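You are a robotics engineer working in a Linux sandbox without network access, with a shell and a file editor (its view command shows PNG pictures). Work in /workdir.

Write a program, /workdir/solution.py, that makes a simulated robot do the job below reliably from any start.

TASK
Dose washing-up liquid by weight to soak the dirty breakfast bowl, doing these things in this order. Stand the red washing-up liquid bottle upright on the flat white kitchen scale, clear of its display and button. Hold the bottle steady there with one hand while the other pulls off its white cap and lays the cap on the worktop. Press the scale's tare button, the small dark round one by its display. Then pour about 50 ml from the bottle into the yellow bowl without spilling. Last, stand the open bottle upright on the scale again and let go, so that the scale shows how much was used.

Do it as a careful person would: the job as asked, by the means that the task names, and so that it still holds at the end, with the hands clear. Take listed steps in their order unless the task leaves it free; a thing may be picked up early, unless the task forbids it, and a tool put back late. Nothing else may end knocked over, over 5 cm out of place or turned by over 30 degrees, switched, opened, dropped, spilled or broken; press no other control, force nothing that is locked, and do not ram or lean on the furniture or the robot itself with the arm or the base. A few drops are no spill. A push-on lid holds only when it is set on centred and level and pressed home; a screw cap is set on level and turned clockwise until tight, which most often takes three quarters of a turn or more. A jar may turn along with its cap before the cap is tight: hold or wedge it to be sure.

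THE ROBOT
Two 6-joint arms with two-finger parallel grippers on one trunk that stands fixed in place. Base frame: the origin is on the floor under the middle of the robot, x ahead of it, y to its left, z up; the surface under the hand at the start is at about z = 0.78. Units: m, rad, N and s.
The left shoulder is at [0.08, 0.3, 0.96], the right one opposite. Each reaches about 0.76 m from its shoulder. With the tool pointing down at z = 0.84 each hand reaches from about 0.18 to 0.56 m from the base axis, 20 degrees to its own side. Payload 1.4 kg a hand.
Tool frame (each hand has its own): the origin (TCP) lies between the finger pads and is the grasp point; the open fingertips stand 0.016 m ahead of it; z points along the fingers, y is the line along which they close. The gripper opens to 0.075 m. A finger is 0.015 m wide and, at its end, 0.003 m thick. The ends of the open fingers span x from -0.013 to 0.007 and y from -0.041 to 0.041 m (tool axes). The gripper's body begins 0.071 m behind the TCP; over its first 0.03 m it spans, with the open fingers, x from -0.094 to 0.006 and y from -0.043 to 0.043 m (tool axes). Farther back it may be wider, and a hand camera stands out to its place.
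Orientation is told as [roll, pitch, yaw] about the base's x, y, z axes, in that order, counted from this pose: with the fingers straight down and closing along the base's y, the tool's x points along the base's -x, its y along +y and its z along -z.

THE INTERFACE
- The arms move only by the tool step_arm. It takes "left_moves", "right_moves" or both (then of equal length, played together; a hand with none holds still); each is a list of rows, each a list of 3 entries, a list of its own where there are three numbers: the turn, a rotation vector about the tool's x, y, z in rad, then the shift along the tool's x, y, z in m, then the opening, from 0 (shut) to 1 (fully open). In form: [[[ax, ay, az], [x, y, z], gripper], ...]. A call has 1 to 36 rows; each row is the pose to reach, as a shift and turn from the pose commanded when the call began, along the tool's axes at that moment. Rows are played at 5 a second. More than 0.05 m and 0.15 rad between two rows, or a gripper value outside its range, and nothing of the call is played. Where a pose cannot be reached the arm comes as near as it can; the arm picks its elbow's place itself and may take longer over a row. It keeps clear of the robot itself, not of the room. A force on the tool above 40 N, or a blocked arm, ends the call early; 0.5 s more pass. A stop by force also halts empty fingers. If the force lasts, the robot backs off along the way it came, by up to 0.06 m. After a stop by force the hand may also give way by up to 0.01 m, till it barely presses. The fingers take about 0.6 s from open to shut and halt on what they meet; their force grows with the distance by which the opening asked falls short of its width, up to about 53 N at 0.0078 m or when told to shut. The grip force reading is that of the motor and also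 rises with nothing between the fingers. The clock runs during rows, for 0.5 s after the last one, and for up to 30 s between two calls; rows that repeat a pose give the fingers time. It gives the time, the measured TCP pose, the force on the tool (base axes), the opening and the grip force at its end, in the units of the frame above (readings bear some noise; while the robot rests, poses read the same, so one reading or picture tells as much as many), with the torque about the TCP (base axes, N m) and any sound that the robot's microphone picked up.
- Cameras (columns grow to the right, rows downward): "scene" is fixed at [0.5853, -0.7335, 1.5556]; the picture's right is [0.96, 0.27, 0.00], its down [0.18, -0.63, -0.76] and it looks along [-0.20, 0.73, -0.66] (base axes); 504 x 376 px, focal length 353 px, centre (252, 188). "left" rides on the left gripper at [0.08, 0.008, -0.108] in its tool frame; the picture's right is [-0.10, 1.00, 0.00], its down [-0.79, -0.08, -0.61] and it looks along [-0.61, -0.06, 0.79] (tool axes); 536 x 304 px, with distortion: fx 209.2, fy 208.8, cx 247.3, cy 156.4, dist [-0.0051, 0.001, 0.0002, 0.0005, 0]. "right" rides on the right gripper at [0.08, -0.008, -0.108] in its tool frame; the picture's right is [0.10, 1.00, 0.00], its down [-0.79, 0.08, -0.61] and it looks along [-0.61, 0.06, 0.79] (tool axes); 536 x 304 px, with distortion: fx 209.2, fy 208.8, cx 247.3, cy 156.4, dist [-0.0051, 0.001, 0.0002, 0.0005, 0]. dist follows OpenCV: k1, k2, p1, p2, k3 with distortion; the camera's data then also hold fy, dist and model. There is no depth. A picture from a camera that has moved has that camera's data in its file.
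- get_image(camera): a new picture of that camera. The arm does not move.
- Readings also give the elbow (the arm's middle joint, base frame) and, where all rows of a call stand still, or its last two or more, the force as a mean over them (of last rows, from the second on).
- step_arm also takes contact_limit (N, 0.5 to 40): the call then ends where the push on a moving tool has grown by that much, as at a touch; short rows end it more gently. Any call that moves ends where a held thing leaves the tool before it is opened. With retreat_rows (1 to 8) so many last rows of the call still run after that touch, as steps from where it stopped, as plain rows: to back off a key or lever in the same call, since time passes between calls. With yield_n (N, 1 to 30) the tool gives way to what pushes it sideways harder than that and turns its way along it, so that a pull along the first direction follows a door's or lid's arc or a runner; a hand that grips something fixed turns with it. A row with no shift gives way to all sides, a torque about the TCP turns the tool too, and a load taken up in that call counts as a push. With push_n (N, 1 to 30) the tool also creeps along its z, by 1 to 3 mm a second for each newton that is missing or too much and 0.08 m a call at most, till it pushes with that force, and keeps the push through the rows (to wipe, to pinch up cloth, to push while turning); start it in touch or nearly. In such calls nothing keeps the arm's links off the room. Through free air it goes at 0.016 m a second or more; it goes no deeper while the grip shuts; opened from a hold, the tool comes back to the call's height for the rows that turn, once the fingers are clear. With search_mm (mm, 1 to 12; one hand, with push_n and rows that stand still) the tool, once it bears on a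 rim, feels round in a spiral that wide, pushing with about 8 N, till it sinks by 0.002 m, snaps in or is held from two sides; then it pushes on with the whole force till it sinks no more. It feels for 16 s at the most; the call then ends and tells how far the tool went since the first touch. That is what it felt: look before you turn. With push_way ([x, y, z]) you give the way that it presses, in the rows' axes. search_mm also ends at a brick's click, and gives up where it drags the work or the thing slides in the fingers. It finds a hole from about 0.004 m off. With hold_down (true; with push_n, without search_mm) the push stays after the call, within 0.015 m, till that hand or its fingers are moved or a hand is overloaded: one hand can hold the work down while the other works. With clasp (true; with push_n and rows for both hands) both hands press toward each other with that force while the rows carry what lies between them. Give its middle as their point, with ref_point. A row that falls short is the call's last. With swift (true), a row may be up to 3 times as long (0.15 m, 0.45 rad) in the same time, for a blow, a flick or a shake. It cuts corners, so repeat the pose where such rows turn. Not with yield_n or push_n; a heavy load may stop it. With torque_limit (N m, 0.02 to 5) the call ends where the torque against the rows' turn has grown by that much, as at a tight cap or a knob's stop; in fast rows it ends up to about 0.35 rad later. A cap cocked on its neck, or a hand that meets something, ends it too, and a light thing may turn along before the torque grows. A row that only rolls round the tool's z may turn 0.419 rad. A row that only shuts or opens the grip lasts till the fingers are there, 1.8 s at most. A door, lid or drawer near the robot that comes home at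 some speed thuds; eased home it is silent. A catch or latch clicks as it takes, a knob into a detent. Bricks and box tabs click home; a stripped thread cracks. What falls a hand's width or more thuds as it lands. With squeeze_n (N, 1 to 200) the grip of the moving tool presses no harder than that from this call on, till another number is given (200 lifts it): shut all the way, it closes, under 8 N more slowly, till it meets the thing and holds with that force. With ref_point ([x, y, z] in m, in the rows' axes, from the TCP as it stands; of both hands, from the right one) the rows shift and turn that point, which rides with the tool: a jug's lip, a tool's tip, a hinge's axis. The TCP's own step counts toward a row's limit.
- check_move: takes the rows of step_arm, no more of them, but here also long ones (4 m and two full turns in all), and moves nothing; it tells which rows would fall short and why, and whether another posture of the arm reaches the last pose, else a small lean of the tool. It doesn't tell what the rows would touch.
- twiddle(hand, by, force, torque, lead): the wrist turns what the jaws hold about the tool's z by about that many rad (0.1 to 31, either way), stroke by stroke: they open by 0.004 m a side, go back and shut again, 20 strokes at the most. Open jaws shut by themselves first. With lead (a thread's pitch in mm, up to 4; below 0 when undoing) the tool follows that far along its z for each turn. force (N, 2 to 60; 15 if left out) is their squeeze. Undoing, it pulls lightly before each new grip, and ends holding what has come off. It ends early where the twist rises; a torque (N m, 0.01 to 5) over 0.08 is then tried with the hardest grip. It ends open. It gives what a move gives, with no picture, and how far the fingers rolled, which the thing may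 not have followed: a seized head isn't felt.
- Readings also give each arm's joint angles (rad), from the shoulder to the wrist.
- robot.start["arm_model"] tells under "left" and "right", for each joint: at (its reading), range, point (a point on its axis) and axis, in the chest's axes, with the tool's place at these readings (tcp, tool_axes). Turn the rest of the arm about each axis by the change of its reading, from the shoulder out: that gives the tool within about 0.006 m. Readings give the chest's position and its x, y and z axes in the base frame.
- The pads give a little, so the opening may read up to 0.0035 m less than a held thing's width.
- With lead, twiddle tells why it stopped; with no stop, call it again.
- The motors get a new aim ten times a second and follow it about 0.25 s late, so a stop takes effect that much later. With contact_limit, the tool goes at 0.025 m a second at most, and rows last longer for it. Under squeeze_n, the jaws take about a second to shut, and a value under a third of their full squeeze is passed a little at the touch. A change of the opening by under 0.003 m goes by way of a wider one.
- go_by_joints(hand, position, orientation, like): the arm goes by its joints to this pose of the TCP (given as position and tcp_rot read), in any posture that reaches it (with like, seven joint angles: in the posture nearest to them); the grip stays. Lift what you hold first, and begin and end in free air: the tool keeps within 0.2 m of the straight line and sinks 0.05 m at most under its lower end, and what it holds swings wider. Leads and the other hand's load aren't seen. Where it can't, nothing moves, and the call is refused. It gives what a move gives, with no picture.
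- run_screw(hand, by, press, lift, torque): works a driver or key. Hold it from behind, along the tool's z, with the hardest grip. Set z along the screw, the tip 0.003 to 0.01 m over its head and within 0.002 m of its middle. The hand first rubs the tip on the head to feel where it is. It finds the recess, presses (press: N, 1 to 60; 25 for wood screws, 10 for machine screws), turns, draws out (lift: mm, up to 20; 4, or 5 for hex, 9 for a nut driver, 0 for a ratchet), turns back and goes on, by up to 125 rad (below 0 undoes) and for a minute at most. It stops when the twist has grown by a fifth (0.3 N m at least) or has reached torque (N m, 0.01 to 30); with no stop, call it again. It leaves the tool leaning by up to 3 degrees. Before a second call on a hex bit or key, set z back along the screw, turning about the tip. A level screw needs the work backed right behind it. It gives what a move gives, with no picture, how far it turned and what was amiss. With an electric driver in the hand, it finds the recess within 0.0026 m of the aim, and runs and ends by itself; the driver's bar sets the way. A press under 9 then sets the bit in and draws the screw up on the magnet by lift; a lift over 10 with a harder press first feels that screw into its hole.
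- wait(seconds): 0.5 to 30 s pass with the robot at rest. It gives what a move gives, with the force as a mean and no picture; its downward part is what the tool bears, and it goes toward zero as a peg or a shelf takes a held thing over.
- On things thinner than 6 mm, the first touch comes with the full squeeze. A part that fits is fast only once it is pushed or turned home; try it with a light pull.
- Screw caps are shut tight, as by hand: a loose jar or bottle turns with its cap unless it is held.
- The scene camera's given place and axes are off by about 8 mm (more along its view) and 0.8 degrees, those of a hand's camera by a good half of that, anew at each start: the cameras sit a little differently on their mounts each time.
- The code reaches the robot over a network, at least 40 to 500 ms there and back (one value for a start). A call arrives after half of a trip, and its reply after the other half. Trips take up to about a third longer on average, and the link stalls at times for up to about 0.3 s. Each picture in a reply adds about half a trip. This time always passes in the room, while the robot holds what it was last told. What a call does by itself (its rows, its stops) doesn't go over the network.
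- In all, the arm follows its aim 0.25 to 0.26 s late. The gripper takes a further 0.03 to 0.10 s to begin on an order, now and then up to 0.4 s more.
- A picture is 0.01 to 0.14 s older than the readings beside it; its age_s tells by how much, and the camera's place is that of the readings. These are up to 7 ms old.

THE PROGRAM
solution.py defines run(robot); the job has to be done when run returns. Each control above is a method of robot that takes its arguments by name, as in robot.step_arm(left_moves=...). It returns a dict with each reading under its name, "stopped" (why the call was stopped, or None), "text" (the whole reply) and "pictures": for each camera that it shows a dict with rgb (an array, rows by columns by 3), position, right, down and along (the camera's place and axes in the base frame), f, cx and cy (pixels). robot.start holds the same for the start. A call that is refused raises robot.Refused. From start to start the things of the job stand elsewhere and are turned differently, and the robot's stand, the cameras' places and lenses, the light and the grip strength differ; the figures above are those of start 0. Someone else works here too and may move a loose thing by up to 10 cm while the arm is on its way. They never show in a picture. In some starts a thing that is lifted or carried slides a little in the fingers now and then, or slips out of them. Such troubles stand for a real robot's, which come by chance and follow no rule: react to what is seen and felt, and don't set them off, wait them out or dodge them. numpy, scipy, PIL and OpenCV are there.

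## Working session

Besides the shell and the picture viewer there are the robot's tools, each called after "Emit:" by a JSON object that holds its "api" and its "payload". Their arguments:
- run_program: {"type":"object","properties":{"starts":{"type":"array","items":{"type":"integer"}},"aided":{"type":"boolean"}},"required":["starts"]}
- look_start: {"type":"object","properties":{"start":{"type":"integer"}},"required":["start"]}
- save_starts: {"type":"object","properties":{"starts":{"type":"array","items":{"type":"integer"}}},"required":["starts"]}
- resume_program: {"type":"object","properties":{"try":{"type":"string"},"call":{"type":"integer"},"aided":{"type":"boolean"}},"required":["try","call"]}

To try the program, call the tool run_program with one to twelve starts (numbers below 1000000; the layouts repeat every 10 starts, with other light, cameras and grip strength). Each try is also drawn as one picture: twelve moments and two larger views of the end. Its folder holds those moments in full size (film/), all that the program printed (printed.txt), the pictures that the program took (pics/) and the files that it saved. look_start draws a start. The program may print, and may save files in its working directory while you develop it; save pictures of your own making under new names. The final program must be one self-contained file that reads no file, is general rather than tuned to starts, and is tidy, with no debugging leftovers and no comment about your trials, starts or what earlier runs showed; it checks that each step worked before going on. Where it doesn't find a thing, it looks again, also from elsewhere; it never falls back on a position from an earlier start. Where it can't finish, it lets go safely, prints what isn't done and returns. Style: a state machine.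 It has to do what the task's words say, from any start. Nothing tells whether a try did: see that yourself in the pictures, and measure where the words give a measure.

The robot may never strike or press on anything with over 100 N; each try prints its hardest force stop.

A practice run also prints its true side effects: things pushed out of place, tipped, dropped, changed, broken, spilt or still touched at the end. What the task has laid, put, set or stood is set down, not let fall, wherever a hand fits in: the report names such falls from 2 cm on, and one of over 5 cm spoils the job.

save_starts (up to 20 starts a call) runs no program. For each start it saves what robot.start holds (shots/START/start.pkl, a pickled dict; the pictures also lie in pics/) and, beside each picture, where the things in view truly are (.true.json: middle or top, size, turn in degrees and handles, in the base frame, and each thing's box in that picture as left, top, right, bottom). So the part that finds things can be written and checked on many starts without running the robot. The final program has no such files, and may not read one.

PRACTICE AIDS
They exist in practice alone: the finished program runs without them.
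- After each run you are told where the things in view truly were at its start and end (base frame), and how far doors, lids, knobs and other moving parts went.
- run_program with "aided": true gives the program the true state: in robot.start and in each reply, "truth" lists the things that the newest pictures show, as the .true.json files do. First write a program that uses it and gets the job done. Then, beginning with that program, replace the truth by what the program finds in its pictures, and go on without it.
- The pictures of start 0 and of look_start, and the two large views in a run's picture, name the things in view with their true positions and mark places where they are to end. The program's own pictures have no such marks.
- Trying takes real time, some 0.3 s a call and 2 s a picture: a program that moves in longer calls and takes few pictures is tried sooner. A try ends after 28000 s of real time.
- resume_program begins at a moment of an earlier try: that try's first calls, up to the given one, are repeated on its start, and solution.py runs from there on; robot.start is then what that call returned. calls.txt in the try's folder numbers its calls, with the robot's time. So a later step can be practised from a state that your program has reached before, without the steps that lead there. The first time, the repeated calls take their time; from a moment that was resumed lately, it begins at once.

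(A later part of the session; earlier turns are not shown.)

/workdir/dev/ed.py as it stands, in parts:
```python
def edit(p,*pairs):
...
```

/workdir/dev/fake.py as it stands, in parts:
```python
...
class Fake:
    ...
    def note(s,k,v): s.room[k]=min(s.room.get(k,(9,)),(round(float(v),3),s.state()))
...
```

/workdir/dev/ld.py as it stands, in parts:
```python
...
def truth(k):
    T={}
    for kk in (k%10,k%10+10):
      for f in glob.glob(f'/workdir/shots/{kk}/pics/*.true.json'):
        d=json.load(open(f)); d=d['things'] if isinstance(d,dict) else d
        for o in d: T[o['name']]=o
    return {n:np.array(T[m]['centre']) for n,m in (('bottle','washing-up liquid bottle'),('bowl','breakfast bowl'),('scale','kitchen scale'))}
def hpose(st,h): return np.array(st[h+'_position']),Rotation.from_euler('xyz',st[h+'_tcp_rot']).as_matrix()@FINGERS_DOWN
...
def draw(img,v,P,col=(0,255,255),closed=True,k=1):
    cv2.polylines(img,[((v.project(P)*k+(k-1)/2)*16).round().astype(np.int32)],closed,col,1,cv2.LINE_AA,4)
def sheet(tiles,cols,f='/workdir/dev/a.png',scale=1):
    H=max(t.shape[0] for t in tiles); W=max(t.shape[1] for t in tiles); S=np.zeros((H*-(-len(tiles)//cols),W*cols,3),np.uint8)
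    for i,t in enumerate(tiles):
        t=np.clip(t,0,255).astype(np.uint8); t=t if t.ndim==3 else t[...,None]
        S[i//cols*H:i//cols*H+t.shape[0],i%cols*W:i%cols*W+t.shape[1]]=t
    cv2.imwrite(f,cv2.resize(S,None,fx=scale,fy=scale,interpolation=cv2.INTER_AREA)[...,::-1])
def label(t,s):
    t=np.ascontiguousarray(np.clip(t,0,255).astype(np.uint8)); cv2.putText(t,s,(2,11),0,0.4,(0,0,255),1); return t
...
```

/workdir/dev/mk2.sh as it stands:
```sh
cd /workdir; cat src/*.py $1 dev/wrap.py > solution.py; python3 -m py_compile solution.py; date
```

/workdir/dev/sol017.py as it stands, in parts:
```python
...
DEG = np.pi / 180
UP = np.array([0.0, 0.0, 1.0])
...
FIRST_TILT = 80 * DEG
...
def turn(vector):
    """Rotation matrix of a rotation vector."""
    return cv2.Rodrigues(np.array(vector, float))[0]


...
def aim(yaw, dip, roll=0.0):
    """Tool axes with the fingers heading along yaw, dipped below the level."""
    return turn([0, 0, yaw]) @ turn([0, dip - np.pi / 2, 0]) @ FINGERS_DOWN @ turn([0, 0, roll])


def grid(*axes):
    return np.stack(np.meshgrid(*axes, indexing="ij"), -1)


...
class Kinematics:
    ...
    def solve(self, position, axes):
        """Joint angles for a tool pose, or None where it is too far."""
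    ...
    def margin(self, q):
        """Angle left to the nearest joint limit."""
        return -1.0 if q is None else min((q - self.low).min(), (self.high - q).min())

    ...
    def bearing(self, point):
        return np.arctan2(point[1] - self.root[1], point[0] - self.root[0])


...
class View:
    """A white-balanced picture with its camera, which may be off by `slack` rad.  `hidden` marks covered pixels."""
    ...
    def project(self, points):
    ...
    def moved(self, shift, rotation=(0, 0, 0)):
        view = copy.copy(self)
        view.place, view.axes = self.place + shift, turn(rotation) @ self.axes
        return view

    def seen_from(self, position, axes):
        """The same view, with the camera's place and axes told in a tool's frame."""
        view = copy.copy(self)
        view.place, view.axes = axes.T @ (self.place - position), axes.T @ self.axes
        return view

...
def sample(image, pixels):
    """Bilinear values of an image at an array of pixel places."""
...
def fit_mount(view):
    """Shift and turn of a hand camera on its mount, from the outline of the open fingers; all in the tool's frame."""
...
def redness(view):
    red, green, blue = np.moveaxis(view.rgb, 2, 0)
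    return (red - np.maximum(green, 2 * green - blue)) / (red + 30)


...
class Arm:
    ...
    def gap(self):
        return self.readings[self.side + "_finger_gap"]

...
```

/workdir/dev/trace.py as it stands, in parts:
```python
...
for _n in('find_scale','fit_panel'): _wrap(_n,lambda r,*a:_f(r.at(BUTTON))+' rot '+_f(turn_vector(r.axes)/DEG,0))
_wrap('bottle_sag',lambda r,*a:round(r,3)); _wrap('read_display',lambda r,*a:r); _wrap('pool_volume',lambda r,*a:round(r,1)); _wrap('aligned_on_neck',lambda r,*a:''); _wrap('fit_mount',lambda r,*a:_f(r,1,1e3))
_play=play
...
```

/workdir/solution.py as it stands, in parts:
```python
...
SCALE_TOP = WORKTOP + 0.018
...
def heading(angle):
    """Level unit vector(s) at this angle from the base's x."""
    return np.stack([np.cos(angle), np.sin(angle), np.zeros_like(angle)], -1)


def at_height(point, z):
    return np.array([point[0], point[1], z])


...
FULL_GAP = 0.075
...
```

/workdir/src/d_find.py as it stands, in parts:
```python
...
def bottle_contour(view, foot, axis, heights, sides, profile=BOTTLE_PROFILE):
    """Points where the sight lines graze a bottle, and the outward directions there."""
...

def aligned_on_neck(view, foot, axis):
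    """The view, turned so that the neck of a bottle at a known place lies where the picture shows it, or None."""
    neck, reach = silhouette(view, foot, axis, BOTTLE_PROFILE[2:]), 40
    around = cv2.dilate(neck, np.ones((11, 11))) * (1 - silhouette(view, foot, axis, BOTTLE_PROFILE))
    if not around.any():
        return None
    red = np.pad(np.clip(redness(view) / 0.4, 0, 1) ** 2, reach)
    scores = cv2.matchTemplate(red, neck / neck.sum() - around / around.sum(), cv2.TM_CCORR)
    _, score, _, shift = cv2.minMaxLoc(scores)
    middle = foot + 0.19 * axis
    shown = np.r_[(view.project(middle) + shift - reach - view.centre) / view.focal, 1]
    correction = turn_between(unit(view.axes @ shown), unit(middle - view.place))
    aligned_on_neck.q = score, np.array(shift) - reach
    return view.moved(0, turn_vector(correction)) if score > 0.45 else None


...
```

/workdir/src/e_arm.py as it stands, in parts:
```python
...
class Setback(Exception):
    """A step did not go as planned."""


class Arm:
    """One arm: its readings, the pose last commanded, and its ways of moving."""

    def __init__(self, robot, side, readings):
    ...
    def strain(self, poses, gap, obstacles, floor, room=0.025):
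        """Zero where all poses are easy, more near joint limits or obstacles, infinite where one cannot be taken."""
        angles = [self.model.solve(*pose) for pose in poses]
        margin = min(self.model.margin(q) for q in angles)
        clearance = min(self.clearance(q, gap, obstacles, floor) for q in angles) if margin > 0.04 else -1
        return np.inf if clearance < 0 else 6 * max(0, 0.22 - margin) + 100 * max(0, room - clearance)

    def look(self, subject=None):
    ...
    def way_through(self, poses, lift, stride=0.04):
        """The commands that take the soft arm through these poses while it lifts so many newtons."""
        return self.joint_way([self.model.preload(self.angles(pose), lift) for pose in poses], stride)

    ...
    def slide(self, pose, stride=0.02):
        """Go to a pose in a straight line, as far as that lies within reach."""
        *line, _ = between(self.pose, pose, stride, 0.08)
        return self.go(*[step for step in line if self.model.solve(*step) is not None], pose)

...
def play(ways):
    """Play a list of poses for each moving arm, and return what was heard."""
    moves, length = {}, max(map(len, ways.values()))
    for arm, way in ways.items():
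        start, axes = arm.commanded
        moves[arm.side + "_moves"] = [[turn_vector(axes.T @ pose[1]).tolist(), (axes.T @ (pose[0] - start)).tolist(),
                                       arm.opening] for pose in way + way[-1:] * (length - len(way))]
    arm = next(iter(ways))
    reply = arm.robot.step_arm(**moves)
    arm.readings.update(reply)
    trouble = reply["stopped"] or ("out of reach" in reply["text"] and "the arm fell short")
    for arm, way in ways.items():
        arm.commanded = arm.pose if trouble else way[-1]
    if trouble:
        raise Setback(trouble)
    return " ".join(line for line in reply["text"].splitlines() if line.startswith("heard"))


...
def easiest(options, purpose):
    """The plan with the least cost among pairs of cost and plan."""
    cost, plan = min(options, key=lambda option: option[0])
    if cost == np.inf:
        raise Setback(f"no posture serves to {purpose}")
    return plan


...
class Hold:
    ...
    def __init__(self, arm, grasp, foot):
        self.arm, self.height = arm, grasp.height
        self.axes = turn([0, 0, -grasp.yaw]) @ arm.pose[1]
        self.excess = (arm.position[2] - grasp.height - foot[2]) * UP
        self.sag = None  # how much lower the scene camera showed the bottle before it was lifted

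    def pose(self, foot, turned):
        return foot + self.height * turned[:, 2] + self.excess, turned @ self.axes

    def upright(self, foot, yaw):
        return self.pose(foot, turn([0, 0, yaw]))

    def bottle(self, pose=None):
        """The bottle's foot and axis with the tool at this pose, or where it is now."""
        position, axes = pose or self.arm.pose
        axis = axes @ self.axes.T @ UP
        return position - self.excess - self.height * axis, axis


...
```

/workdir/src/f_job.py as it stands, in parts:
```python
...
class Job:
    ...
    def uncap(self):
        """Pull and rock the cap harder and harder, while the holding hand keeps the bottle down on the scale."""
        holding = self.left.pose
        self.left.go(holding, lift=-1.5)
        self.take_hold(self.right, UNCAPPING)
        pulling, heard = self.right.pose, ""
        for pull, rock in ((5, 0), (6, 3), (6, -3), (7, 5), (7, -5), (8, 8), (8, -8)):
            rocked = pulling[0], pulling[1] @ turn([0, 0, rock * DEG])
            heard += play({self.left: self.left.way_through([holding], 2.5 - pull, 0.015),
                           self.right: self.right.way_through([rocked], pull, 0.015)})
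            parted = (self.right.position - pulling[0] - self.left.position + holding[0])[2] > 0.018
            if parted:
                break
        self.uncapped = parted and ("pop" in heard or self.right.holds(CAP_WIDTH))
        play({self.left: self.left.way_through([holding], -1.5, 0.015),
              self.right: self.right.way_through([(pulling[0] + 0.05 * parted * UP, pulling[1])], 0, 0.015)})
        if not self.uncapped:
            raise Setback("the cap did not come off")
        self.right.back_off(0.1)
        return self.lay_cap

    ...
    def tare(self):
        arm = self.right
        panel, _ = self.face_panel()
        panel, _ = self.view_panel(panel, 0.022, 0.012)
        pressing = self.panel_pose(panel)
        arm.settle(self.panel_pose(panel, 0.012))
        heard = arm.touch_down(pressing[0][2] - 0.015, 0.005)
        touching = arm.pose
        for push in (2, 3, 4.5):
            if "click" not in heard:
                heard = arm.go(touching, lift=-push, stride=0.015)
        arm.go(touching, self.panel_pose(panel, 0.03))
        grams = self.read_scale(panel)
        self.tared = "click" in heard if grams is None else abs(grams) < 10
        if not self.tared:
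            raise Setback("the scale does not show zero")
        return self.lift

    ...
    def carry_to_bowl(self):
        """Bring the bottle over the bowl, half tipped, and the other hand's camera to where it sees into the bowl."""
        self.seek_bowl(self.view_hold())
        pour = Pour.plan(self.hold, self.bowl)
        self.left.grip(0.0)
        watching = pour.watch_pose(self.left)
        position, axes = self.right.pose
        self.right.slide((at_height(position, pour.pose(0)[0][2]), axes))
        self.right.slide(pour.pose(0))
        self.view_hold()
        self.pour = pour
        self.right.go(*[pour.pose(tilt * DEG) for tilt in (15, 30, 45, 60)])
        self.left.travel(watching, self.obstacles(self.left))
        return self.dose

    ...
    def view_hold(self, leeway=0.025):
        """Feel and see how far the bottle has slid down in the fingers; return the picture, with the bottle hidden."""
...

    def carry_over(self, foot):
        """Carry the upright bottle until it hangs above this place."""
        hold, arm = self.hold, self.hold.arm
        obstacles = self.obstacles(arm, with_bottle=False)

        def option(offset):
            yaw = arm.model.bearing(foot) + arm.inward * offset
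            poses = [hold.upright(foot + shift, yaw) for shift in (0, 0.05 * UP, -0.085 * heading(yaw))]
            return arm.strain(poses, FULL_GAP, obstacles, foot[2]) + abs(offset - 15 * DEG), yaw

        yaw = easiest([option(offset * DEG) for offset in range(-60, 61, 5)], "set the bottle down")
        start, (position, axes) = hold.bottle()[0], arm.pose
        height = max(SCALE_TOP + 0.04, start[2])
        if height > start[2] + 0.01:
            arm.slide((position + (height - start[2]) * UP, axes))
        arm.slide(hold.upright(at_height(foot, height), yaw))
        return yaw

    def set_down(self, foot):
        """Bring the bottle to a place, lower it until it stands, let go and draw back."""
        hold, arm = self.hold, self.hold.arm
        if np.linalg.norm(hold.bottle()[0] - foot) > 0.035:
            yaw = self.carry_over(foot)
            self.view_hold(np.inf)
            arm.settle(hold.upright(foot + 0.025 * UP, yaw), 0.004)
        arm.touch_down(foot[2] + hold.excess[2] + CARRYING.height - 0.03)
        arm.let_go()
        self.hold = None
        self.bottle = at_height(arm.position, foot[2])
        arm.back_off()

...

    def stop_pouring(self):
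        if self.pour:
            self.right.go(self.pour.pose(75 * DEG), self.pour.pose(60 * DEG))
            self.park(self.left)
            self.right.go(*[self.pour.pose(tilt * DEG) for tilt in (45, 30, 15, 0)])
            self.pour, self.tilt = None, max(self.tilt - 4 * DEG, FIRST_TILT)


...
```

View /workdir/dev/a.png

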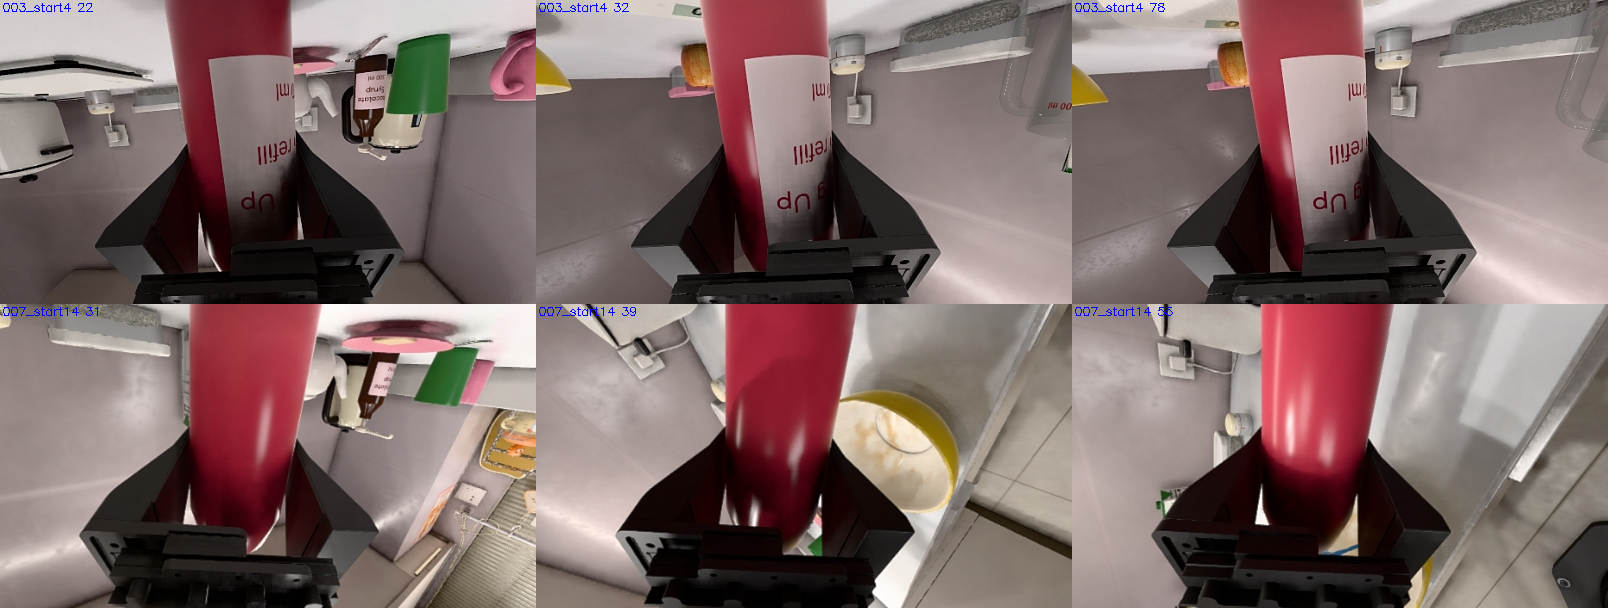

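```bash
cd /workdir && cat dev/ed.py && python3 - <<'E'
exec(open('/workdir/dev/ed.py').read())
edit('d_find.py','def aligned_on_neck(view, foot, axis):','''def bottle_pivot(view):
    """The angle of a held bottle about the line between the fingers, or None, from a view in that tool's frame.

    The farther the bottle's lower part has swung away from the hand's camera, the narrower it looks.
    """
    def clearest(angle):
        axis = turn([0, -angle, 0]) @ [-1, 0, 0]
        pixels = view.project(bottle_contour(view, -0.1 * axis, axis, 0.025 + 0.05 * upward, sides)[0])
        return sample(edges, pixels + strays[..., None] * [1, 0]).mean(1).max()

    upward, sides = np.tile(np.linspace(0, 1, 20), 2), np.repeat([1, -1], 20)
    strays = grid(np.arange(-8, 8.1, 0.5), np.arange(-5, 6), np.arange(-3, 4)).reshape(-1, 3)
    strays = strays @ [1 - upward, upward, upward * sides]
    steps = np.linalg.norm(cv2.Sobel(view.rgb, cv2.CV_32F, 1, 0, scale=1 / 8), axis=2)
    edges, angles = steps / (steps + 8), np.arange(0, 45, 0.5) * DEG
    scores = np.array([clearest(angle) for angle in angles])
    bottle_pivot.q = scores.max(), scores[np.abs(angles - angles[scores.argmax()]) > 4 * DEG].max()
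    return angles[scores.argmax()] if scores.max() > 0.4 else None


def aligned_on_neck(view, foot, axis):''')
E
cat > dev/t54.py <<'E'
exec(open('/workdir/dev/ld.py').read())
for run,ii,side in (('003_start4',(22,28,32,45,65,78),'left'),('007_start14',(31,39,55),'right')):
    L=pickle.load(open(f'runs/{run}/log.pkl','rb'))
    S=pickle.load(open(f'shots/{run.split("start")[1]}/start.pkl','rb')); m=fit_mount(View(S['pictures'][side]).seen_from(*hpose(S,side)))
    st={}
    for i,e in enumerate(L):
        st.update({k:v for k,v in e.items() if k.startswith(side)})
        if i in ii:
            v=View(e['pictures'][side]).seen_from(*hpose(st,side)).moved(m[:3],m[3:]); t=time.time()
            r=bottle_pivot(v); print(run,i,r and r/DEG,bottle_pivot.q,time.time()-t, np.degrees(np.arcsin(-hpose(st,side)[1][2,2])))
E
python3 dev/t54.py
```

```text
def edit(p,*pairs):
    p='/workdir/src/'+p; s=open(p).read()
    for a,b in zip(pairs[::2],pairs[1::2]):
        if isinstance(a,tuple):
            i=s.index(a[0]); j=s.index(a[1],i+1); s=s[:i]+b+s[j:]
        else:
            assert s.count(a)==1,(s.count(a),a); s=s.replace(a,b)
    open(p,'w').write(s)
003_start4 22 22.0 (np.float32(0.8291755), np.float32(0.76975334)) 0.1498103141784668 21.66863508116171
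003_start4 28 21.5 (np.float32(0.78893644), np.float32(0.7374143)) 0.1401059627532959 21.86059924073925
003_start4 32 22.5 (np.float32(0.8023278), np.float32(0.76101035)) 0.12156844139099121 21.68634421183667
003_start4 45 22.5 (np.float32(0.8245594), np.float32(0.7561097)) 0.11898040771484375 17.62392576122485
003_start4 65 22.5 (np.float32(0.76667374), np.float32(0.6992434)) 0.11394000053405762 17.44943111831417
003_start4 78 22.5 (np.float32(0.82686347), np.float32(0.760894)) 0.11708903312683105 17.02688759412726
007_start14 31 17.0 (np.float32(0.8084732), np.float32(0.72503835)) 0.14005327224731445 14.280451972228228
007_start14 39 14.999999999999998 (np.float32(0.8744589), np.float32(0.7980273)) 0.12831711769104004 36.93318971509817
007_start14 55 14.500000000000002 (np.float32(0.85610324), np.float32(0.78230363)) 0.13447213172912598 31.67913862754913
```

```bash
cd /workdir && cat > dev/t54.py <<'E'
exec(open('/workdir/dev/ld.py').read())
T=[]
for run,ii,side in (('007_start14',(31,39,55),'right'),):
    L=pickle.load(open(f'runs/{run}/log.pkl','rb'))
    S=pickle.load(open(f'shots/{run.split("start")[1]}/start.pkl','rb')); m=fit_mount(View(S['pictures'][side]).seen_from(*hpose(S,side)))
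    st={}
    for i,e in enumerate(L):
        st.update({k:v for k,v in e.items() if k.startswith(side)})
        if i in ii:
            v=View(e['pictures'][side]).seen_from(*hpose(st,side)); print(v.place,v.axes[:,2],[k for k in e if k.startswith(side)][:2]); v=v.moved(m[:3],m[3:])
            r=bottle_pivot(v); img=label(v.rgb,f'{i} {r/DEG}')
            axis = turn([0, -r, 0]) @ [-1, 0, 0]
            for s in(1,-1): draw(img,v,bottle_contour(v,-.1*axis,axis,np.array([.025,.075]),np.array([s,s]))[0],closed=False)
            T.append(img[:160,150:360])
            print([(redness(v)[row,150:360]>.25).sum() for row in (2,20,60,100)])
sheet(T,3,scale=2.5)
E
python3 dev/t54.py
```

```text
[ 0.0799 -0.0079 -0.1075] [-0.6098  0.0608  0.7903] []
[np.int64(127), np.int64(125), np.int64(119), np.int64(112)]
[ 0.0802 -0.0079 -0.1076] [-0.6106  0.0611  0.7896] []
[np.int64(129), np.int64(127), np.int64(120), np.int64(111)]
[ 0.08   -0.0082 -0.1079] [-0.6111  0.0598  0.7893] []
[np.int64(131), np.int64(127), np.int64(120), np.int64(112)]
```

View /workdir/dev/a.png

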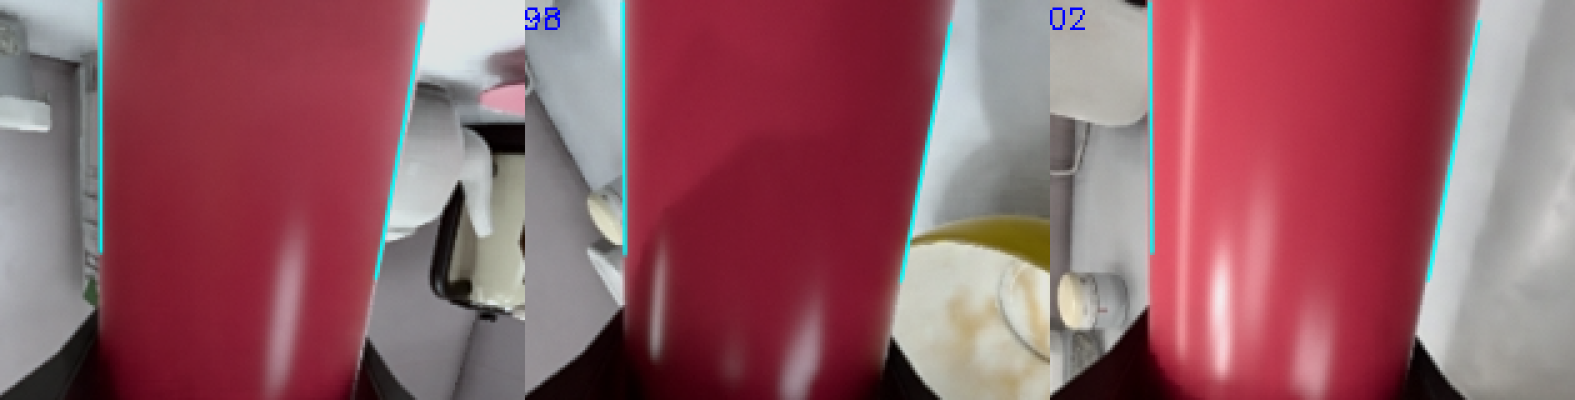

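```bash
cd /workdir && python3 - <<'E'
exec(open('/workdir/dev/ed.py').read())
edit('e_arm.py','''before it was lifted

    def pose(self, foot, turned):''','''before it was lifted
        self.pivot = grasp.dip  # the bottle's angle in the fingers, as the hand's camera last showed it

    def view_pivot(self):
        """Look at the bottle with the hand's own camera, and return how far it has turned since the last look."""
        before = self.pivot
        self.pivot = bottle_pivot(self.arm.look().seen_from(*self.arm.pose)) or before
        return self.pivot - before

    def allow_for(self, pivoting):
        self.axes = self.axes @ turn([0, pivoting, 0])

    def pose(self, foot, turned):''')
edit('f_job.py','''        self.view_hold()
        self.pour = pour
''','''        self.view_hold()
        self.hold.view_pivot()
        self.pour = pour
''','''    def stop_pouring(self):
        if self.pour:
''','''    def stop_pouring(self):
        """Bring the bottle upright again.  While it was tipped, its heavy end may have turned it in the fingers."""
        if self.pour:
''','''            self.pour, self.tilt = None, max(self.tilt - 4 * DEG, FIRST_TILT)
''','''            pivoting = max(self.hold.view_pivot(), 0)
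            self.hold.allow_for(pivoting)
            self.pour, self.tilt = None, max(self.tilt - 4 * DEG - pivoting, FIRST_TILT)
''','abs(grams) < 10','-3 < grams < 10',
'''            heard += play({self.left: self.left.way_through([holding], 2.5 - pull, 0.015),
                           self.right: self.right.way_through([rocked], pull, 0.015)})
''','''            with suppress(Blocked):
                heard += play({self.left: self.left.way_through([holding], 2.5 - pull, 0.02),
                               self.right: self.right.way_through([rocked], pull, 0.004 * pull)})
''')
edit('e_arm.py','''    """A step did not go as planned."""
''','''    """A step did not go as planned."""


class Blocked(Setback):
    """An arm stayed too far behind its command."""
''','        raise Setback(trouble)\n','        raise (Blocked if "blocked" in trouble else Setback)(trouble)\n')
E
sed -n '/^def read_display/,/^def pool_volume/p' src/d_find.py; sed -n '/^def pool_volume/,$p' src/d_find.py
cat > dev/t55.py <<'E'
exec(open('/workdir/dev/ld.py').read())
T=[]
for d in sorted(glob.glob('/workdir/runs/%s_start*'%sys.argv[1])):
    run=d.split('/')[-1]; L=pickle.load(open(d+'/log.pkl','rb'))
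    r=[l.split() for l in open(d+'/trace.txt') if 'read_display' in l]
    if not r: continue
    print(run,[(x[3],round(float(x[-3])-float(x[-5]),3)) for x in r if len(x)>10])
    i=int(r[-1][0][1:]); T.append(label(L[i]['pictures']['right']['rgb'][:150,110:310],f'{run} {r[-1][3]}'))
sheet(T,7,scale=1.1)
E
python3 dev/t55.py '01[67]'
```

```text
def read_display(view, scale):
    """The grams on the display, or None where it cannot be read."""
    places = 0.00025 * grid(np.arange(-120, 120), -np.arange(-48, 48), [0])[:, :, 0].swapaxes(0, 1)
    ink = -sample(view.rgb.mean(2), view.project(scale.at(places)))
    ink = np.maximum(ink, np.percentile(ink, 40))
    font = ImageFont.load_default(80)

    def likeness(grams):
        text, sheet = f"{grams} g", Image.new("L", (216, 82))
        widths = np.array([{"-": 28, " ": 23, "g": 51}.get(letter, 47) for letter in text])
        for letter, middle in zip(text, np.cumsum(widths) - (widths + widths.sum() - sheet.width) / 2):
            ImageDraw.Draw(sheet).text((middle, 59), letter, 255, font, anchor="ms", stroke_width=2)
        pattern = cv2.GaussianBlur(np.asarray(sheet, np.float32), (0, 0), 3)
        return cv2.matchTemplate(ink, pattern, cv2.TM_CCOEFF_NORMED).max()

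    score, grams = max((likeness(grams), grams) for grams in range(-150, 400))
    read_display.q = sorted((round(float(likeness(g)), 3), g) for g in range(grams - 40, grams + 40))[-3:]
    return grams if score > 0.7 else None


def pool_volume(view, rim):
def pool_volume(view, rim):
    """Millilitres in the bowl, from the size and shade of the blue pool; None where the pool cannot be made out."""
    def seen_over_rim(points):
        crossing = points + (view.place - points) * (rim[2] - points[..., 2:]) / (view.place[2] - points[..., 2:])
        return np.linalg.norm(crossing - rim, axis=-1) < BOWL_RADIUS - 0.007

    step, level = 0.001, rim - 0.052 * UP
    places = level + grid(*[np.arange(-0.06, 0.06, step)] * 2, [0])[:, :, 0]
    pixels = view.project(places)
    blue = (sample(blueness(view), pixels) > 0.05) & seen_over_rim(places)
    blue = cv2.morphologyEx(blue.astype(np.uint8), cv2.MORPH_OPEN, np.ones((5, 5), np.uint8))
    floor = np.linalg.norm(places - level, axis=-1) < 0.03
    if (view.shows(pixels) & seen_over_rim(places))[floor].mean() < 0.6:
        return None
    if not blue.any():
        return 0.0
    hull = cv2.convexHull(places[blue > 0][:, :2].astype(np.float32))
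    radius, centre = np.sqrt(cv2.contourArea(hull) / np.pi), places[blue > 0].mean(0)
    pool_volume.q = radius, 0, 0
    if radius > 0.028:
        ring = heading(np.arange(0, 360, 6) * DEG)
        least = np.where(seen_over_rim(centre + (radius + 0.001) * ring), 12, np.inf)
        passes = [edge_search(view.rgb[..., 0].copy(), reach, 1, least) for reach in (7, 4, 3, 2)]
        x, matched, _ = fit_outline(view, lambda x: (centre + [x[0], x[1], 0] + (radius + x[2]) * ring, ring),
                                    np.full(3, 0.01), passes)
        radius += x[2] * (matched.sum() >= 24)
    inwards = cv2.distanceTransform(blue, cv2.DIST_L2, 3)
    core = np.median(sample(view.rgb, pixels[inwards > 0.4 * inwards.max()]), axis=0)
    by_size, by_shade = np.interp(radius, *POOL_RADII.T), np.interp(core[1] / core[2], *POOL_SHADES.T)
    pool_volume.q = round(radius, 4), round(by_size, 1), round(by_shade, 1), core.round()
    dull = core[0] > 0.25 * core[2]
    return float(by_size if dull else np.clip(by_shade, by_size, by_size + 18))

016_start1 [('0', 0.019), ('0', 0.018), ('-55', 0.025), ('-55', 0.025)]
016_start20 [('0', 0.018), ('0', 0.016), ('-51', 0.028), ('-51', 0.028)]
016_start22 [('0', 0.016), ('0', 0.017), ('-52', 0.026), ('-52', 0.029)]
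016_start23 [('0', 0.018), ('0', 0.018), ('-56', 0.007), ('-56', 0.004)]
016_start25 [('0', 0.018), ('0', 0.017), ('-55', 0.025), ('-55', 0.026)]
016_start6 [('0', 0.017), ('0', 0.018), ('-42', 0.029), ('-42', 0.032), ('-49', 0.032), ('-49', 0.029)]
016_start7 [('0', 0.019), ('0', 0.014), ('-43', 0.033), ('-43', 0.035), ('-53', 0.026), ('-53', 0.027)]
016_start9 [('0', 0.011), ('0', 0.019), ('-13', 0.012), ('-13', 0.009), ('-13', 0.017), ('-13', 0.015), ('-13', 0.018), ('-13', 0.007), ('-13', 0.015), ('-13', 0.013), ('-13', 0.015), ('-13', 0.012), ('-13', 0.02), ('-13', 0.009), ('-13', 0.022), ('-13', 0.009), ('-13', 0.01), ('-13', 0.009)]
017_start22 [('0', 0.019), ('0', 0.019), ('-52', 0.026), ('-52', 0.025)]
017_start31 [('0', 0.018), ('0', 0.019), ('-48', 0.013), ('-48', 0.015)]
017_start34 [('0', 0.017), ('0', 0.016), ('-50', 0.019), ('-50', 0.02)]
017_start36 [('0', 0.018), ('0', 0.016), ('-52', 0.024), ('-52', 0.027)]
017_start37 [('0', 0.018), ('0', 0.017), ('-51', 0.025), ('-51', 0.023)]
017_start38 [('-25', 0.002), ('-15', 0.002), ('-15', 0.001), ('0', 0.017), ('0', 0.016), ('-51', 0.028), ('-51', 0.025)]
017_start39 [('0', 0.019), ('0', 0.017), ('-44', 0.039), ('-44', 0.044), ('-50', 0.021), ('-50', 0.019)]
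017_start4 [('0', 0.014), ('0', 0.016), ('-49', 0.03), ('-49', 0.024)]
017_start40 [('0', 0.02), ('0', 0.015), ('-47', 0.014), ('-47', 0.018)]
017_start43 [('0', 0.017), ('0', 0.016), ('-50', 0.02), ('-50', 0.016)]
017_start8 [('0', 0.017), ('0', 0.017), ('-50', 0.02), ('-50', 0.02)]
017_start9 [('0', 0.02), ('0', 0.017), ('-43', 0.032), ('-43', 0.031), ('-49', 0.033), ('-49', 0.031)]
```

View /workdir/dev/a.png

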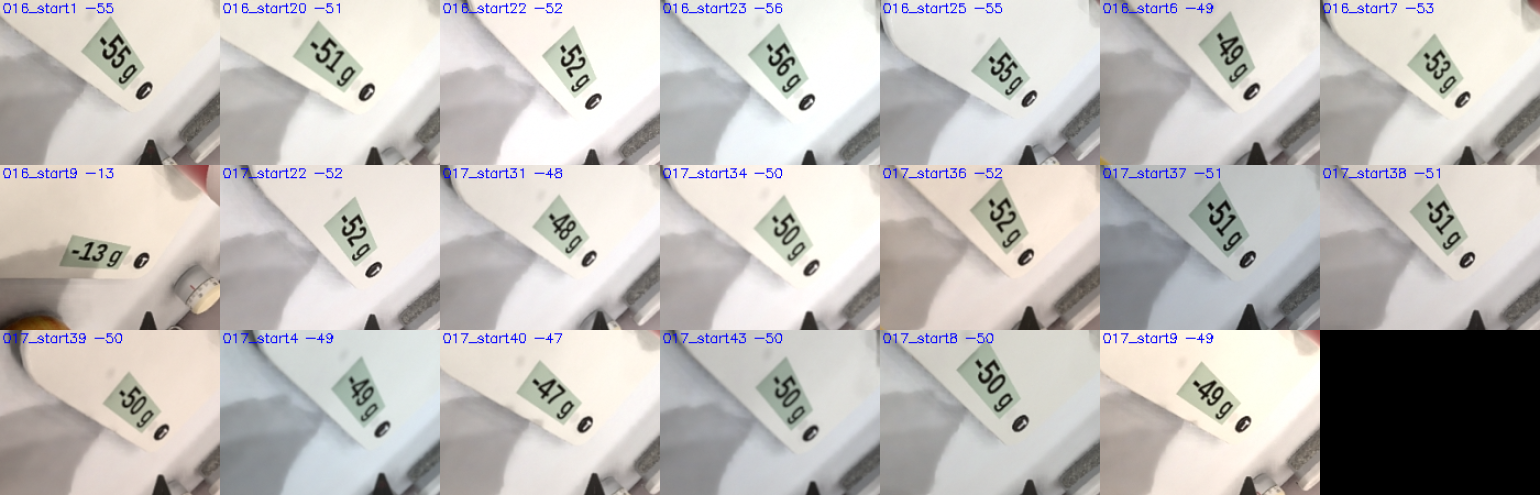

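```bash
cd /workdir && sed -i "s/^_wrap('bottle_sag'/_wrap('bottle_pivot',lambda r,*a:round(r\/DEG,1)); _wrap('bottle_sag'/" dev/trace.py && grep -n "bottle_sag\|def look\|\.look" dev/fake.py; cat dev/fake.py | head -70
```

```text
51:bottle_sag=lambda v,f,a,capped:(f-F.foot)@a
exec(open('/workdir/dev/ld.py').read())
import io,contextlib,traceback
class Fake:
    class Refused(Exception): pass
    def __init__(s,k,rng,amp):
        s.start=pickle.load(open(f'/workdir/shots/{k}/start.pkl','rb')); T=truth(k); s.cmd={h:hpose(s.start,h) for h in KIN}; s.pose=dict(s.cmd); s.gap={h:.075 for h in KIN}
        s.scale=Scale(T['scale']+[0,-.086,.009],np.eye(3)); s.apple=T['scale']+[.04,-.28,.024]
        def mv(p,r):
            while True:
                q=p+amp*heading(rng.uniform(0,7))
                if q[0]>T['scale'][0]-.27+r*.7 and np.linalg.norm(np.maximum(0,np.abs(q-T['scale'])[:2]-SCALE_HALF))>r and np.linalg.norm((q-s.apple)[:2])>r+.04 or not amp: return q
        s.foot=mv(at_height(T['bottle'],.78),.04); s.rim=mv(at_height(T['bowl'],.848),.075); s.held=None; s.cap=True; s.pool=0; s.t=0; s.calls=0; s.pics=0; s.room={}; s.slips=[.04] if len(sys.argv)>3 else []
    def note(s,k,v): s.room[k]=min(s.room.get(k,(9,)),(round(float(v),3),s.state()))
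    def state(s): return [f.name for f in traceback.extract_stack() if 'f_job' in f.filename][1]
    def rep(s,text=''):
        d={'stopped':None,'text':text}
        for h in KIN: d[h+'_position']=s.pose[h][0]; d[h+'_tcp_rot']=Rotation.from_matrix(s.pose[h][1]@FINGERS_DOWN).as_euler('xyz'); d[h+'_finger_gap']=s.gap[h]
        return d
    def wait(s,seconds): s.t+=seconds; return s.rep()
    def get_image(s,camera): s.pics+=1; return {'pictures':s.start['pictures']}
    def step_arm(s,**kw):
        text=''; s.calls+=1; s.t+=.8+.2*len(next(iter(kw.values())))
        for h in KIN:
            rows=kw.get(h+'_moves'); K=KIN[h]
            if not rows: continue
            assert len(rows)<=36; p0,R0=s.cmd[h]
            for a,d,g in rows:
                c=p0+R0@d,R0@turn(a); assert np.linalg.norm(c[0]-s.cmd[h][0])<.05 and np.linalg.norm(turn_vector(c[1].T@s.cmd[h][1]))<.15
                s.cmd[h]=c; q=K.solve(*c); s.note('margin',K.margin(q)); assert K.margin(q)>0
                p,R=c
                if g>0: s.gap[h]=g*.075; s.held=None if s.held and s.held[0]==h else s.held
                elif s.gap[h] in(.075,) or abs(s.gap[h]-.054)<.002:
                    near=np.linalg.norm((p-s.foot)[:2])<.01; s.gap[h]=0 if not near else .033 if p[2]-s.foot[2]>.18 else .0646
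                    if s.gap[h]==.0646: s.held=h,R.T@(s.foot-p),R.T@UP
                if s.held and s.held[0]==h and s.state() in('uncap','release','steady'): p,R=s.pose[h]
                elif s.held and s.held[0]==h:
                    p,R=K.pose(K.preload(q,-2.4)); f=p+R@s.held[1]; fl=.798 if (np.abs(s.scale.offset(f,SCALE_MIDDLE))<SCALE_HALF).all() else .78
                    if s.slips and f[2]>fl+.045 and s.state() in('fetch','lift'): d=s.slips.pop(); s.held=h,s.held[1]-d*s.held[2],s.held[2]; f=p+R@s.held[1]
                    p=p+max(0,fl-f[2])*UP; s.foot=p+R@s.held[1]; ax=R@s.held[2]; s.pool+=max(0,np.arccos(min(1,ax[2]))/DEG-90-s.pool/21)
                    s.note('bottle-bowl',gap_between(bottle_spheres(s.foot,ax),bowl_spheres(s.rim)))
                elif s.gap[h]==.033 and s.cap:
                    if p[2]-s.foot[2]>.27: s.cap=False; text='heard: pop'
                    else: p,R=s.pose[h]
                elif s.gap[h]==.033: p=at_height(p,max(p[2],.8))
                elif s.gap[h]==0 and (p+R@FINGERTIP)[2]<.8: p=at_height(p,.8-(R@FINGERTIP)[2]); text='heard: click'
                s.pose[h]=p,R; S={k:KIN[k].spheres(KIN[k].solve(*s.pose[k]),s.gap[k]) for k in KIN}
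                s.note('arms',gap_between(S['left'],S['right'])); s.note('bowl',gap_between(S[h],bowl_spheres(s.rim))); s.note('apple',gap_between(S[h],np.r_[s.apple,.04][None]))
                if not s.held and np.linalg.norm((p-s.foot)[:2])>.07: s.note('bottle',gap_between(S[h],bottle_spheres(s.foot)))
        return s.rep(text)
find_bottle=lambda *a,**k:(F.foot.copy(),UP); find_bowl=lambda *a,**k:F.rim.copy(); find_scale=fit_panel=lambda *a,**k:F.scale
bottle_sag=lambda v,f,a,capped:(f-F.foot)@a
read_display=lambda *a:-round(F.pool); aligned_on_neck=lambda v,*a:v; pool_volume=lambda *a:F.pool; fit_mount=lambda v:np.zeros(6)
_gp=Grasp.plan.__func__
def gp(c,arm,foot,st,o):
    g=_gp(c,arm,foot,st,o); print(f'{arm.side[0]}{g.yaw/DEG:.0f}/{g.dip/DEG:.0f}',end=' '); return g
Grasp.plan=classmethod(gp)
amp=float(sys.argv[1]); rng=np.random.default_rng(int(sys.argv[2]))
for k in range(10):
    F=Fake(k,rng,amp); t=time.time(); print('--',k,F.foot[:2],F.rim[:2]); o=io.StringIO()
    with contextlib.redirect_stdout(o): Job(F).run()
    L=o.getvalue().splitlines(); print('  ',' | '.join(list(dict.fromkeys(L))[:4])[:260]); print('  ',round(F.t),F.calls,F.pics,round(time.time()-t),' '.join(f'{k}={v[0]}@{v[1]}' for k,v in F.room.items()))
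```

```bash
cd /workdir && python3 - <<'E'
p='dev/fake.py'; s=open(p).read()
s=s.replace("bottle_sag=lambda","bottle_pivot=lambda v:np.arctan2(-F.held[2][2],-F.held[2][0])\nbottle_sag=lambda")
s=s.replace("                    p=p+max(0,fl-f[2])*UP;","                    if s.pivots and s.pool>45: Q=turn([0,-s.pivots.pop(),0]); s.held=h,Q@s.held[1],Q@s.held[2]; f=p+R@s.held[1]\n                    p=p+max(0,fl-f[2])*UP;")
s=s.replace("s.room={};","s.room={}; s.pivots=[20*DEG];")
s=s.replace("                if g>0: s.gap[h]=g*.075;","                if g>0 and s.held and s.held[0]==h: s.note('lean',-np.arccos(min(1,(s.pose[h][1]@s.held[2])[2]))/DEG)\n                if g>0: s.gap[h]=g*.075;")
open(p,'w').write(s)
E
timeout 560 python3 dev/fake.py 0 1 | cut -c1-230
```

```text
-- 0 [0.498 0.271] [ 0.514 -0.326]
   l-24/14 l-74/14 r63/22 r38/14 Setback in place: a pose is out of the right arm's reach | r38/14 Done: the scale shows that 47 g were used.
   322 152 79 6 margin=0.052@carry_to_bowl arms=0.015@uncap bowl=0.035@dose apple=0.067@tare bottle=0.03@place bottle-bowl=0.029@dose lean=-9.251@place
-- 1 [0.398 0.266] [ 0.335 -0.252]
   l-41/14 l-79/14 r72/22 r32/14 Done: the scale shows that 47 g were used.
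   302 138 72 6 margin=0.052@prepare arms=0.022@uncap bowl=0.033@prepare apple=0.066@tare bottle=0.015@prepare bottle-bowl=0.027@dose lean=-8.241@place
-- 2 [0.436 0.319] [ 0.487 -0.276]
   l-32/14 l-73/14 r74/22 r44/14 Done: the scale shows that 47 g were used.
   296 135 71 5 margin=0.052@prepare arms=0.019@uncap bowl=0.035@dose apple=0.063@tare bottle=0.033@place bottle-bowl=0.028@dose lean=-8.574@place
-- 3 [0.45  0.284] [ 0.424 -0.259]
   l-32/14 l-75/14 r76/22 r46/14 Done: the scale shows that 49 g were used.
   298 137 72 6 margin=0.054@prepare arms=0.022@uncap bowl=0.035@dose apple=0.061@tare bottle=0.029@prepare bottle-bowl=0.028@dose lean=-8.365@place
-- 4 [0.476 0.284] [ 0.436 -0.183]
   l-27/14 l-70/14 r66/16 r26/14 Setback in place: no posture serves to set the bottle down | l-39/14 Done: the scale shows that 47 g were used.
   324 153 79 6 margin=0.008@recover arms=0.016@uncap bowl=0.027@lay_cap apple=0.064@tare bottle=0.034@fetch bottle-bowl=0.027@dose lean=-9.271@place
-- 5 [0.485 0.211] [ 0.54  -0.287]
   l-32/14 l-74/14 r63/22 r38/14 Setback in place: a pose is out of the right arm's reach | r38/14 Done: the scale shows that 47 g were used.
   321 152 79 6 margin=0.063@prepare arms=0.015@uncap bowl=0.036@dose apple=0.067@tare bottle=0.03@place bottle-bowl=0.028@dose lean=-9.25@place
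-- 6 [0.471 0.287] [ 0.448 -0.214]
   l-27/14 l-75/14 r77/22 r47/14 Done: the scale shows that 49 g were used.
   298 137 72 6 margin=0.06@prepare arms=0.022@uncap bowl=0.025@tare apple=0.061@tare bottle=0.031@place bottle-bowl=0.027@dose lean=-8.366@place
-- 7 [0.403 0.222] [ 0.482 -0.293]
   l-48/14 l-73/14 r74/22 r44/14 Done: the scale shows that 47 g were used.
   295 135 71 6 margin=0.051@prepare arms=0.019@uncap bowl=0.036@dose apple=0.063@tare bottle=0.034@fetch bottle-bowl=0.028@dose lean=-8.574@place
-- 8 [0.444 0.301] [ 0.436 -0.174]
   l-30/14 l-68/14 r72/19 r37/14 Setback in place: a pose is out of the right arm's reach | l-37/14 Done: the scale shows that 48 g were used.
   326 154 80 7 margin=0.055@prepare arms=0.017@uncap bowl=0.035@dose apple=0.059@tare bottle=0.034@fetch bottle-bowl=0.027@dose lean=-8.936@place
-- 9 [0.558 0.229] [ 0.488 -0.33 ]
   l-18/14 l-74/14 r63/22 r38/14 Setback in place: a pose is out of the right arm's reach | r38/14 Done: the scale shows that 47 g were used.
   323 152 79 6 margin=0.051@prepare arms=0.015@uncap bowl=0.035@dose apple=0.067@tare bottle=0.034@fetch bottle-bowl=0.028@dose lean=-9.253@place
```

```bash
cd /workdir && python3 - <<'E'
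exec(open('/workdir/dev/ld.py').read())
K=KIN['right']
for k in (0,4,8,2):
    pan=truth(k)['scale']+[0,.018,.009]; print(k,pan)
    for dip in (14,20,24,28,32,36):
        print('  ',dip,[round(min(K.margin(K.solve(pan+(.108+z)*UP,aim(K.bearing(pan)+o*DEG,dip*DEG))) for z in (0,.05,.1)),2) for o in (-15,0,15,30)])
E
```

```text
0 [ 0.64  -0.022  0.798]
   14 [np.float64(0.95), np.float64(0.96), np.float64(0.95), np.float64(0.8)]
   20 [np.float64(0.81), np.float64(0.86), np.float64(0.81), np.float64(0.63)]
   24 [np.float64(0.69), np.float64(0.74), np.float64(0.69), np.float64(0.49)]
   28 [np.float64(0.54), np.float64(0.61), np.float64(0.54), np.float64(0.31)]
   32 [np.float64(0.36), np.float64(0.44), np.float64(0.36), np.float64(-0.0)]
   36 [np.float64(0.06), np.float64(0.19), np.float64(0.06), -1.0]
4 [0.64  0.028 0.798]
   14 [np.float64(0.78), np.float64(0.84), np.float64(0.78), np.float64(0.6)]
   20 [np.float64(0.62), np.float64(0.68), np.float64(0.62), np.float64(0.4)]
   24 [np.float64(0.47), np.float64(0.54), np.float64(0.47), np.float64(0.19)]
   28 [np.float64(0.27), np.float64(0.36), np.float64(0.27), -1.0]
   32 [-1.0, np.float64(0.08), -1.0, -1.0]
   36 [-1.0, -1.0, -1.0, -1.0]
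8 [0.59  0.078 0.798]
   14 [np.float64(0.89), np.float64(0.94), np.float64(0.89), np.float64(0.74)]
   20 [np.float64(0.75), np.float64(0.8), np.float64(0.75), np.float64(0.56)]
   24 [np.float64(0.62), np.float64(0.68), np.float64(0.62), np.float64(0.41)]
   28 [np.float64(0.47), np.float64(0.53), np.float64(0.47), np.float64(0.19)]
   32 [np.float64(0.25), np.float64(0.34), np.float64(0.25), -1.0]
   36 [-1.0, np.float64(0.02), -1.0, -1.0]
2 [0.59  0.028 0.798]
   14 [np.float64(0.95), np.float64(0.91), np.float64(0.95), np.float64(0.88)]
   20 [np.float64(0.94), np.float64(0.99), np.float64(0.94), np.float64(0.79)]
   24 [np.float64(0.84), np.float64(0.89), np.float64(0.84), np.float64(0.68)]
   28 [np.float64(0.72), np.float64(0.77), np.float64(0.72), np.float64(0.54)]
   32 [np.float64(0.57), np.float64(0.63), np.float64(0.57), np.float64(0.36)]
   36 [np.float64(0.39), np.float64(0.46), np.float64(0.39), np.float64(0.09)]
```

```bash
cd /workdir && python3 - <<'E'
exec(open('/workdir/dev/ed.py').read())
edit('e_arm.py','''    def upright(self, foot, yaw):
        return self.pose(foot, turn([0, 0, yaw]))

''','')
edit('f_job.py',('    def carry_over(self, foot):','    def set_down(self, foot):'),'''    def carry_over(self, foot):
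        """Carry the bottle until it hangs above this place, as upright as the reach allows; return how it is turned."""
        hold, arm = self.hold, self.hold.arm
        obstacles = self.obstacles(arm, with_bottle=False)

        def option(offset, lean):
            yaw = arm.model.bearing(foot) + arm.inward * offset
            turned = turn([0, 0, yaw]) @ turn([0, -lean, 0])
            poses = [hold.pose(foot + shift, turned) for shift in (0.012 * heading(yaw), 0.05 * UP, -0.085 * heading(yaw))]
            return arm.strain(poses, FULL_GAP, obstacles, foot[2]) + abs(offset - 15 * DEG) + 10 * lean, turned

        turned = easiest([option(offset * DEG, lean * DEG) for offset in range(-60, 61, 5) for lean in (0, 3, 6, 9, 12)],
                         "set the bottle down")
        start, (position, axes) = hold.bottle()[0], arm.pose
        height = max(SCALE_TOP + 0.04, start[2])
        if height > start[2] + 0.01:
            arm.slide((position + (height - start[2]) * UP, axes))
        arm.slide(hold.pose(at_height(foot, height), turned))
        return turned

''','yaw = self.carry_over(foot)','turned = self.carry_over(foot)','hold.upright(foot + 0.025 * UP, yaw)','hold.pose(foot + 0.025 * UP, turned)',
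'max(self.hold.view_pivot(), 0)','np.clip(self.hold.view_pivot(), 0, 20 * DEG)')
E
timeout 560 python3 dev/fake.py 0 1 | cut -c1-200 | grep -v '^--'; sh dev/mk2.sh dev/trace.py; cp solution.py dev/sol018.py
```

```text
   l-24/14 l-74/14 r63/22 r38/14 Setback in place: a pose is out of the right arm's reach | r38/14 Done: the scale shows that 47 g were used.
   322 152 79 5 margin=0.052@carry_to_bowl arms=0.015@uncap bowl=0.035@dose apple=0.067@tare bottle=0.03@place bottle-bowl=0.029@dose lean=-9.251@place
   l-41/14 l-79/14 r72/22 r32/14 Done: the scale shows that 47 g were used.
   302 138 72 5 margin=0.052@prepare arms=0.022@uncap bowl=0.033@prepare apple=0.066@tare bottle=0.015@prepare bottle-bowl=0.027@dose lean=-8.241@place
   l-32/14 l-73/14 r74/22 r44/14 Done: the scale shows that 47 g were used.
   296 135 71 5 margin=0.052@prepare arms=0.019@uncap bowl=0.035@dose apple=0.063@tare bottle=0.033@place bottle-bowl=0.028@dose lean=-8.574@place
   l-32/14 l-75/14 r76/22 r46/14 Done: the scale shows that 49 g were used.
   298 137 72 5 margin=0.054@prepare arms=0.022@uncap bowl=0.035@dose apple=0.061@tare bottle=0.029@prepare bottle-bowl=0.028@dose lean=-8.365@place
   l-27/14 l-70/14 r66/16 r26/14 Setback in place: a pose is out of the right arm's reach | l-39/14 Done: the scale shows that 47 g were used.
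   324 153 79 7 margin=0.008@recover arms=0.016@uncap bowl=0.027@lay_cap apple=0.064@tare bottle=0.034@fetch bottle-bowl=0.027@dose lean=-9.271@place
   l-32/14 l-74/14 r63/22 r38/14 Setback in place: a pose is out of the right arm's reach | r38/14 Done: the scale shows that 47 g were used.
   321 152 79 6 margin=0.063@prepare arms=0.015@uncap bowl=0.036@dose apple=0.067@tare bottle=0.03@place bottle-bowl=0.028@dose lean=-9.25@place
   l-27/14 l-75/14 r77/22 r47/14 Done: the scale shows that 49 g were used.
   298 137 72 5 margin=0.06@prepare arms=0.022@uncap bowl=0.025@tare apple=0.061@tare bottle=0.031@place bottle-bowl=0.027@dose lean=-8.366@place
   l-48/14 l-73/14 r74/22 r44/14 Done: the scale shows that 47 g were used.
   295 135 71 5 margin=0.051@prepare arms=0.019@uncap bowl=0.036@dose apple=0.063@tare bottle=0.034@fetch bottle-bowl=0.028@dose lean=-8.574@place
   l-30/14 l-68/14 r72/19 r37/14 Setback in place: a pose is out of the right arm's reach | l-37/14 Done: the scale shows that 48 g were used.
   326 154 80 6 margin=0.055@prepare arms=0.017@uncap bowl=0.035@dose apple=0.059@tare bottle=0.034@fetch bottle-bowl=0.027@dose lean=-8.936@place
   l-18/14 l-74/14 r63/22 r38/14 Setback in place: a pose is out of the right arm's reach | r38/14 Done: the scale shows that 47 g were used.
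   323 152 79 6 margin=0.051@prepare arms=0.015@uncap bowl=0.035@dose apple=0.067@tare bottle=0.034@fetch bottle-bowl=0.028@dose lean=-9.253@place
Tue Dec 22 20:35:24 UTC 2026
```

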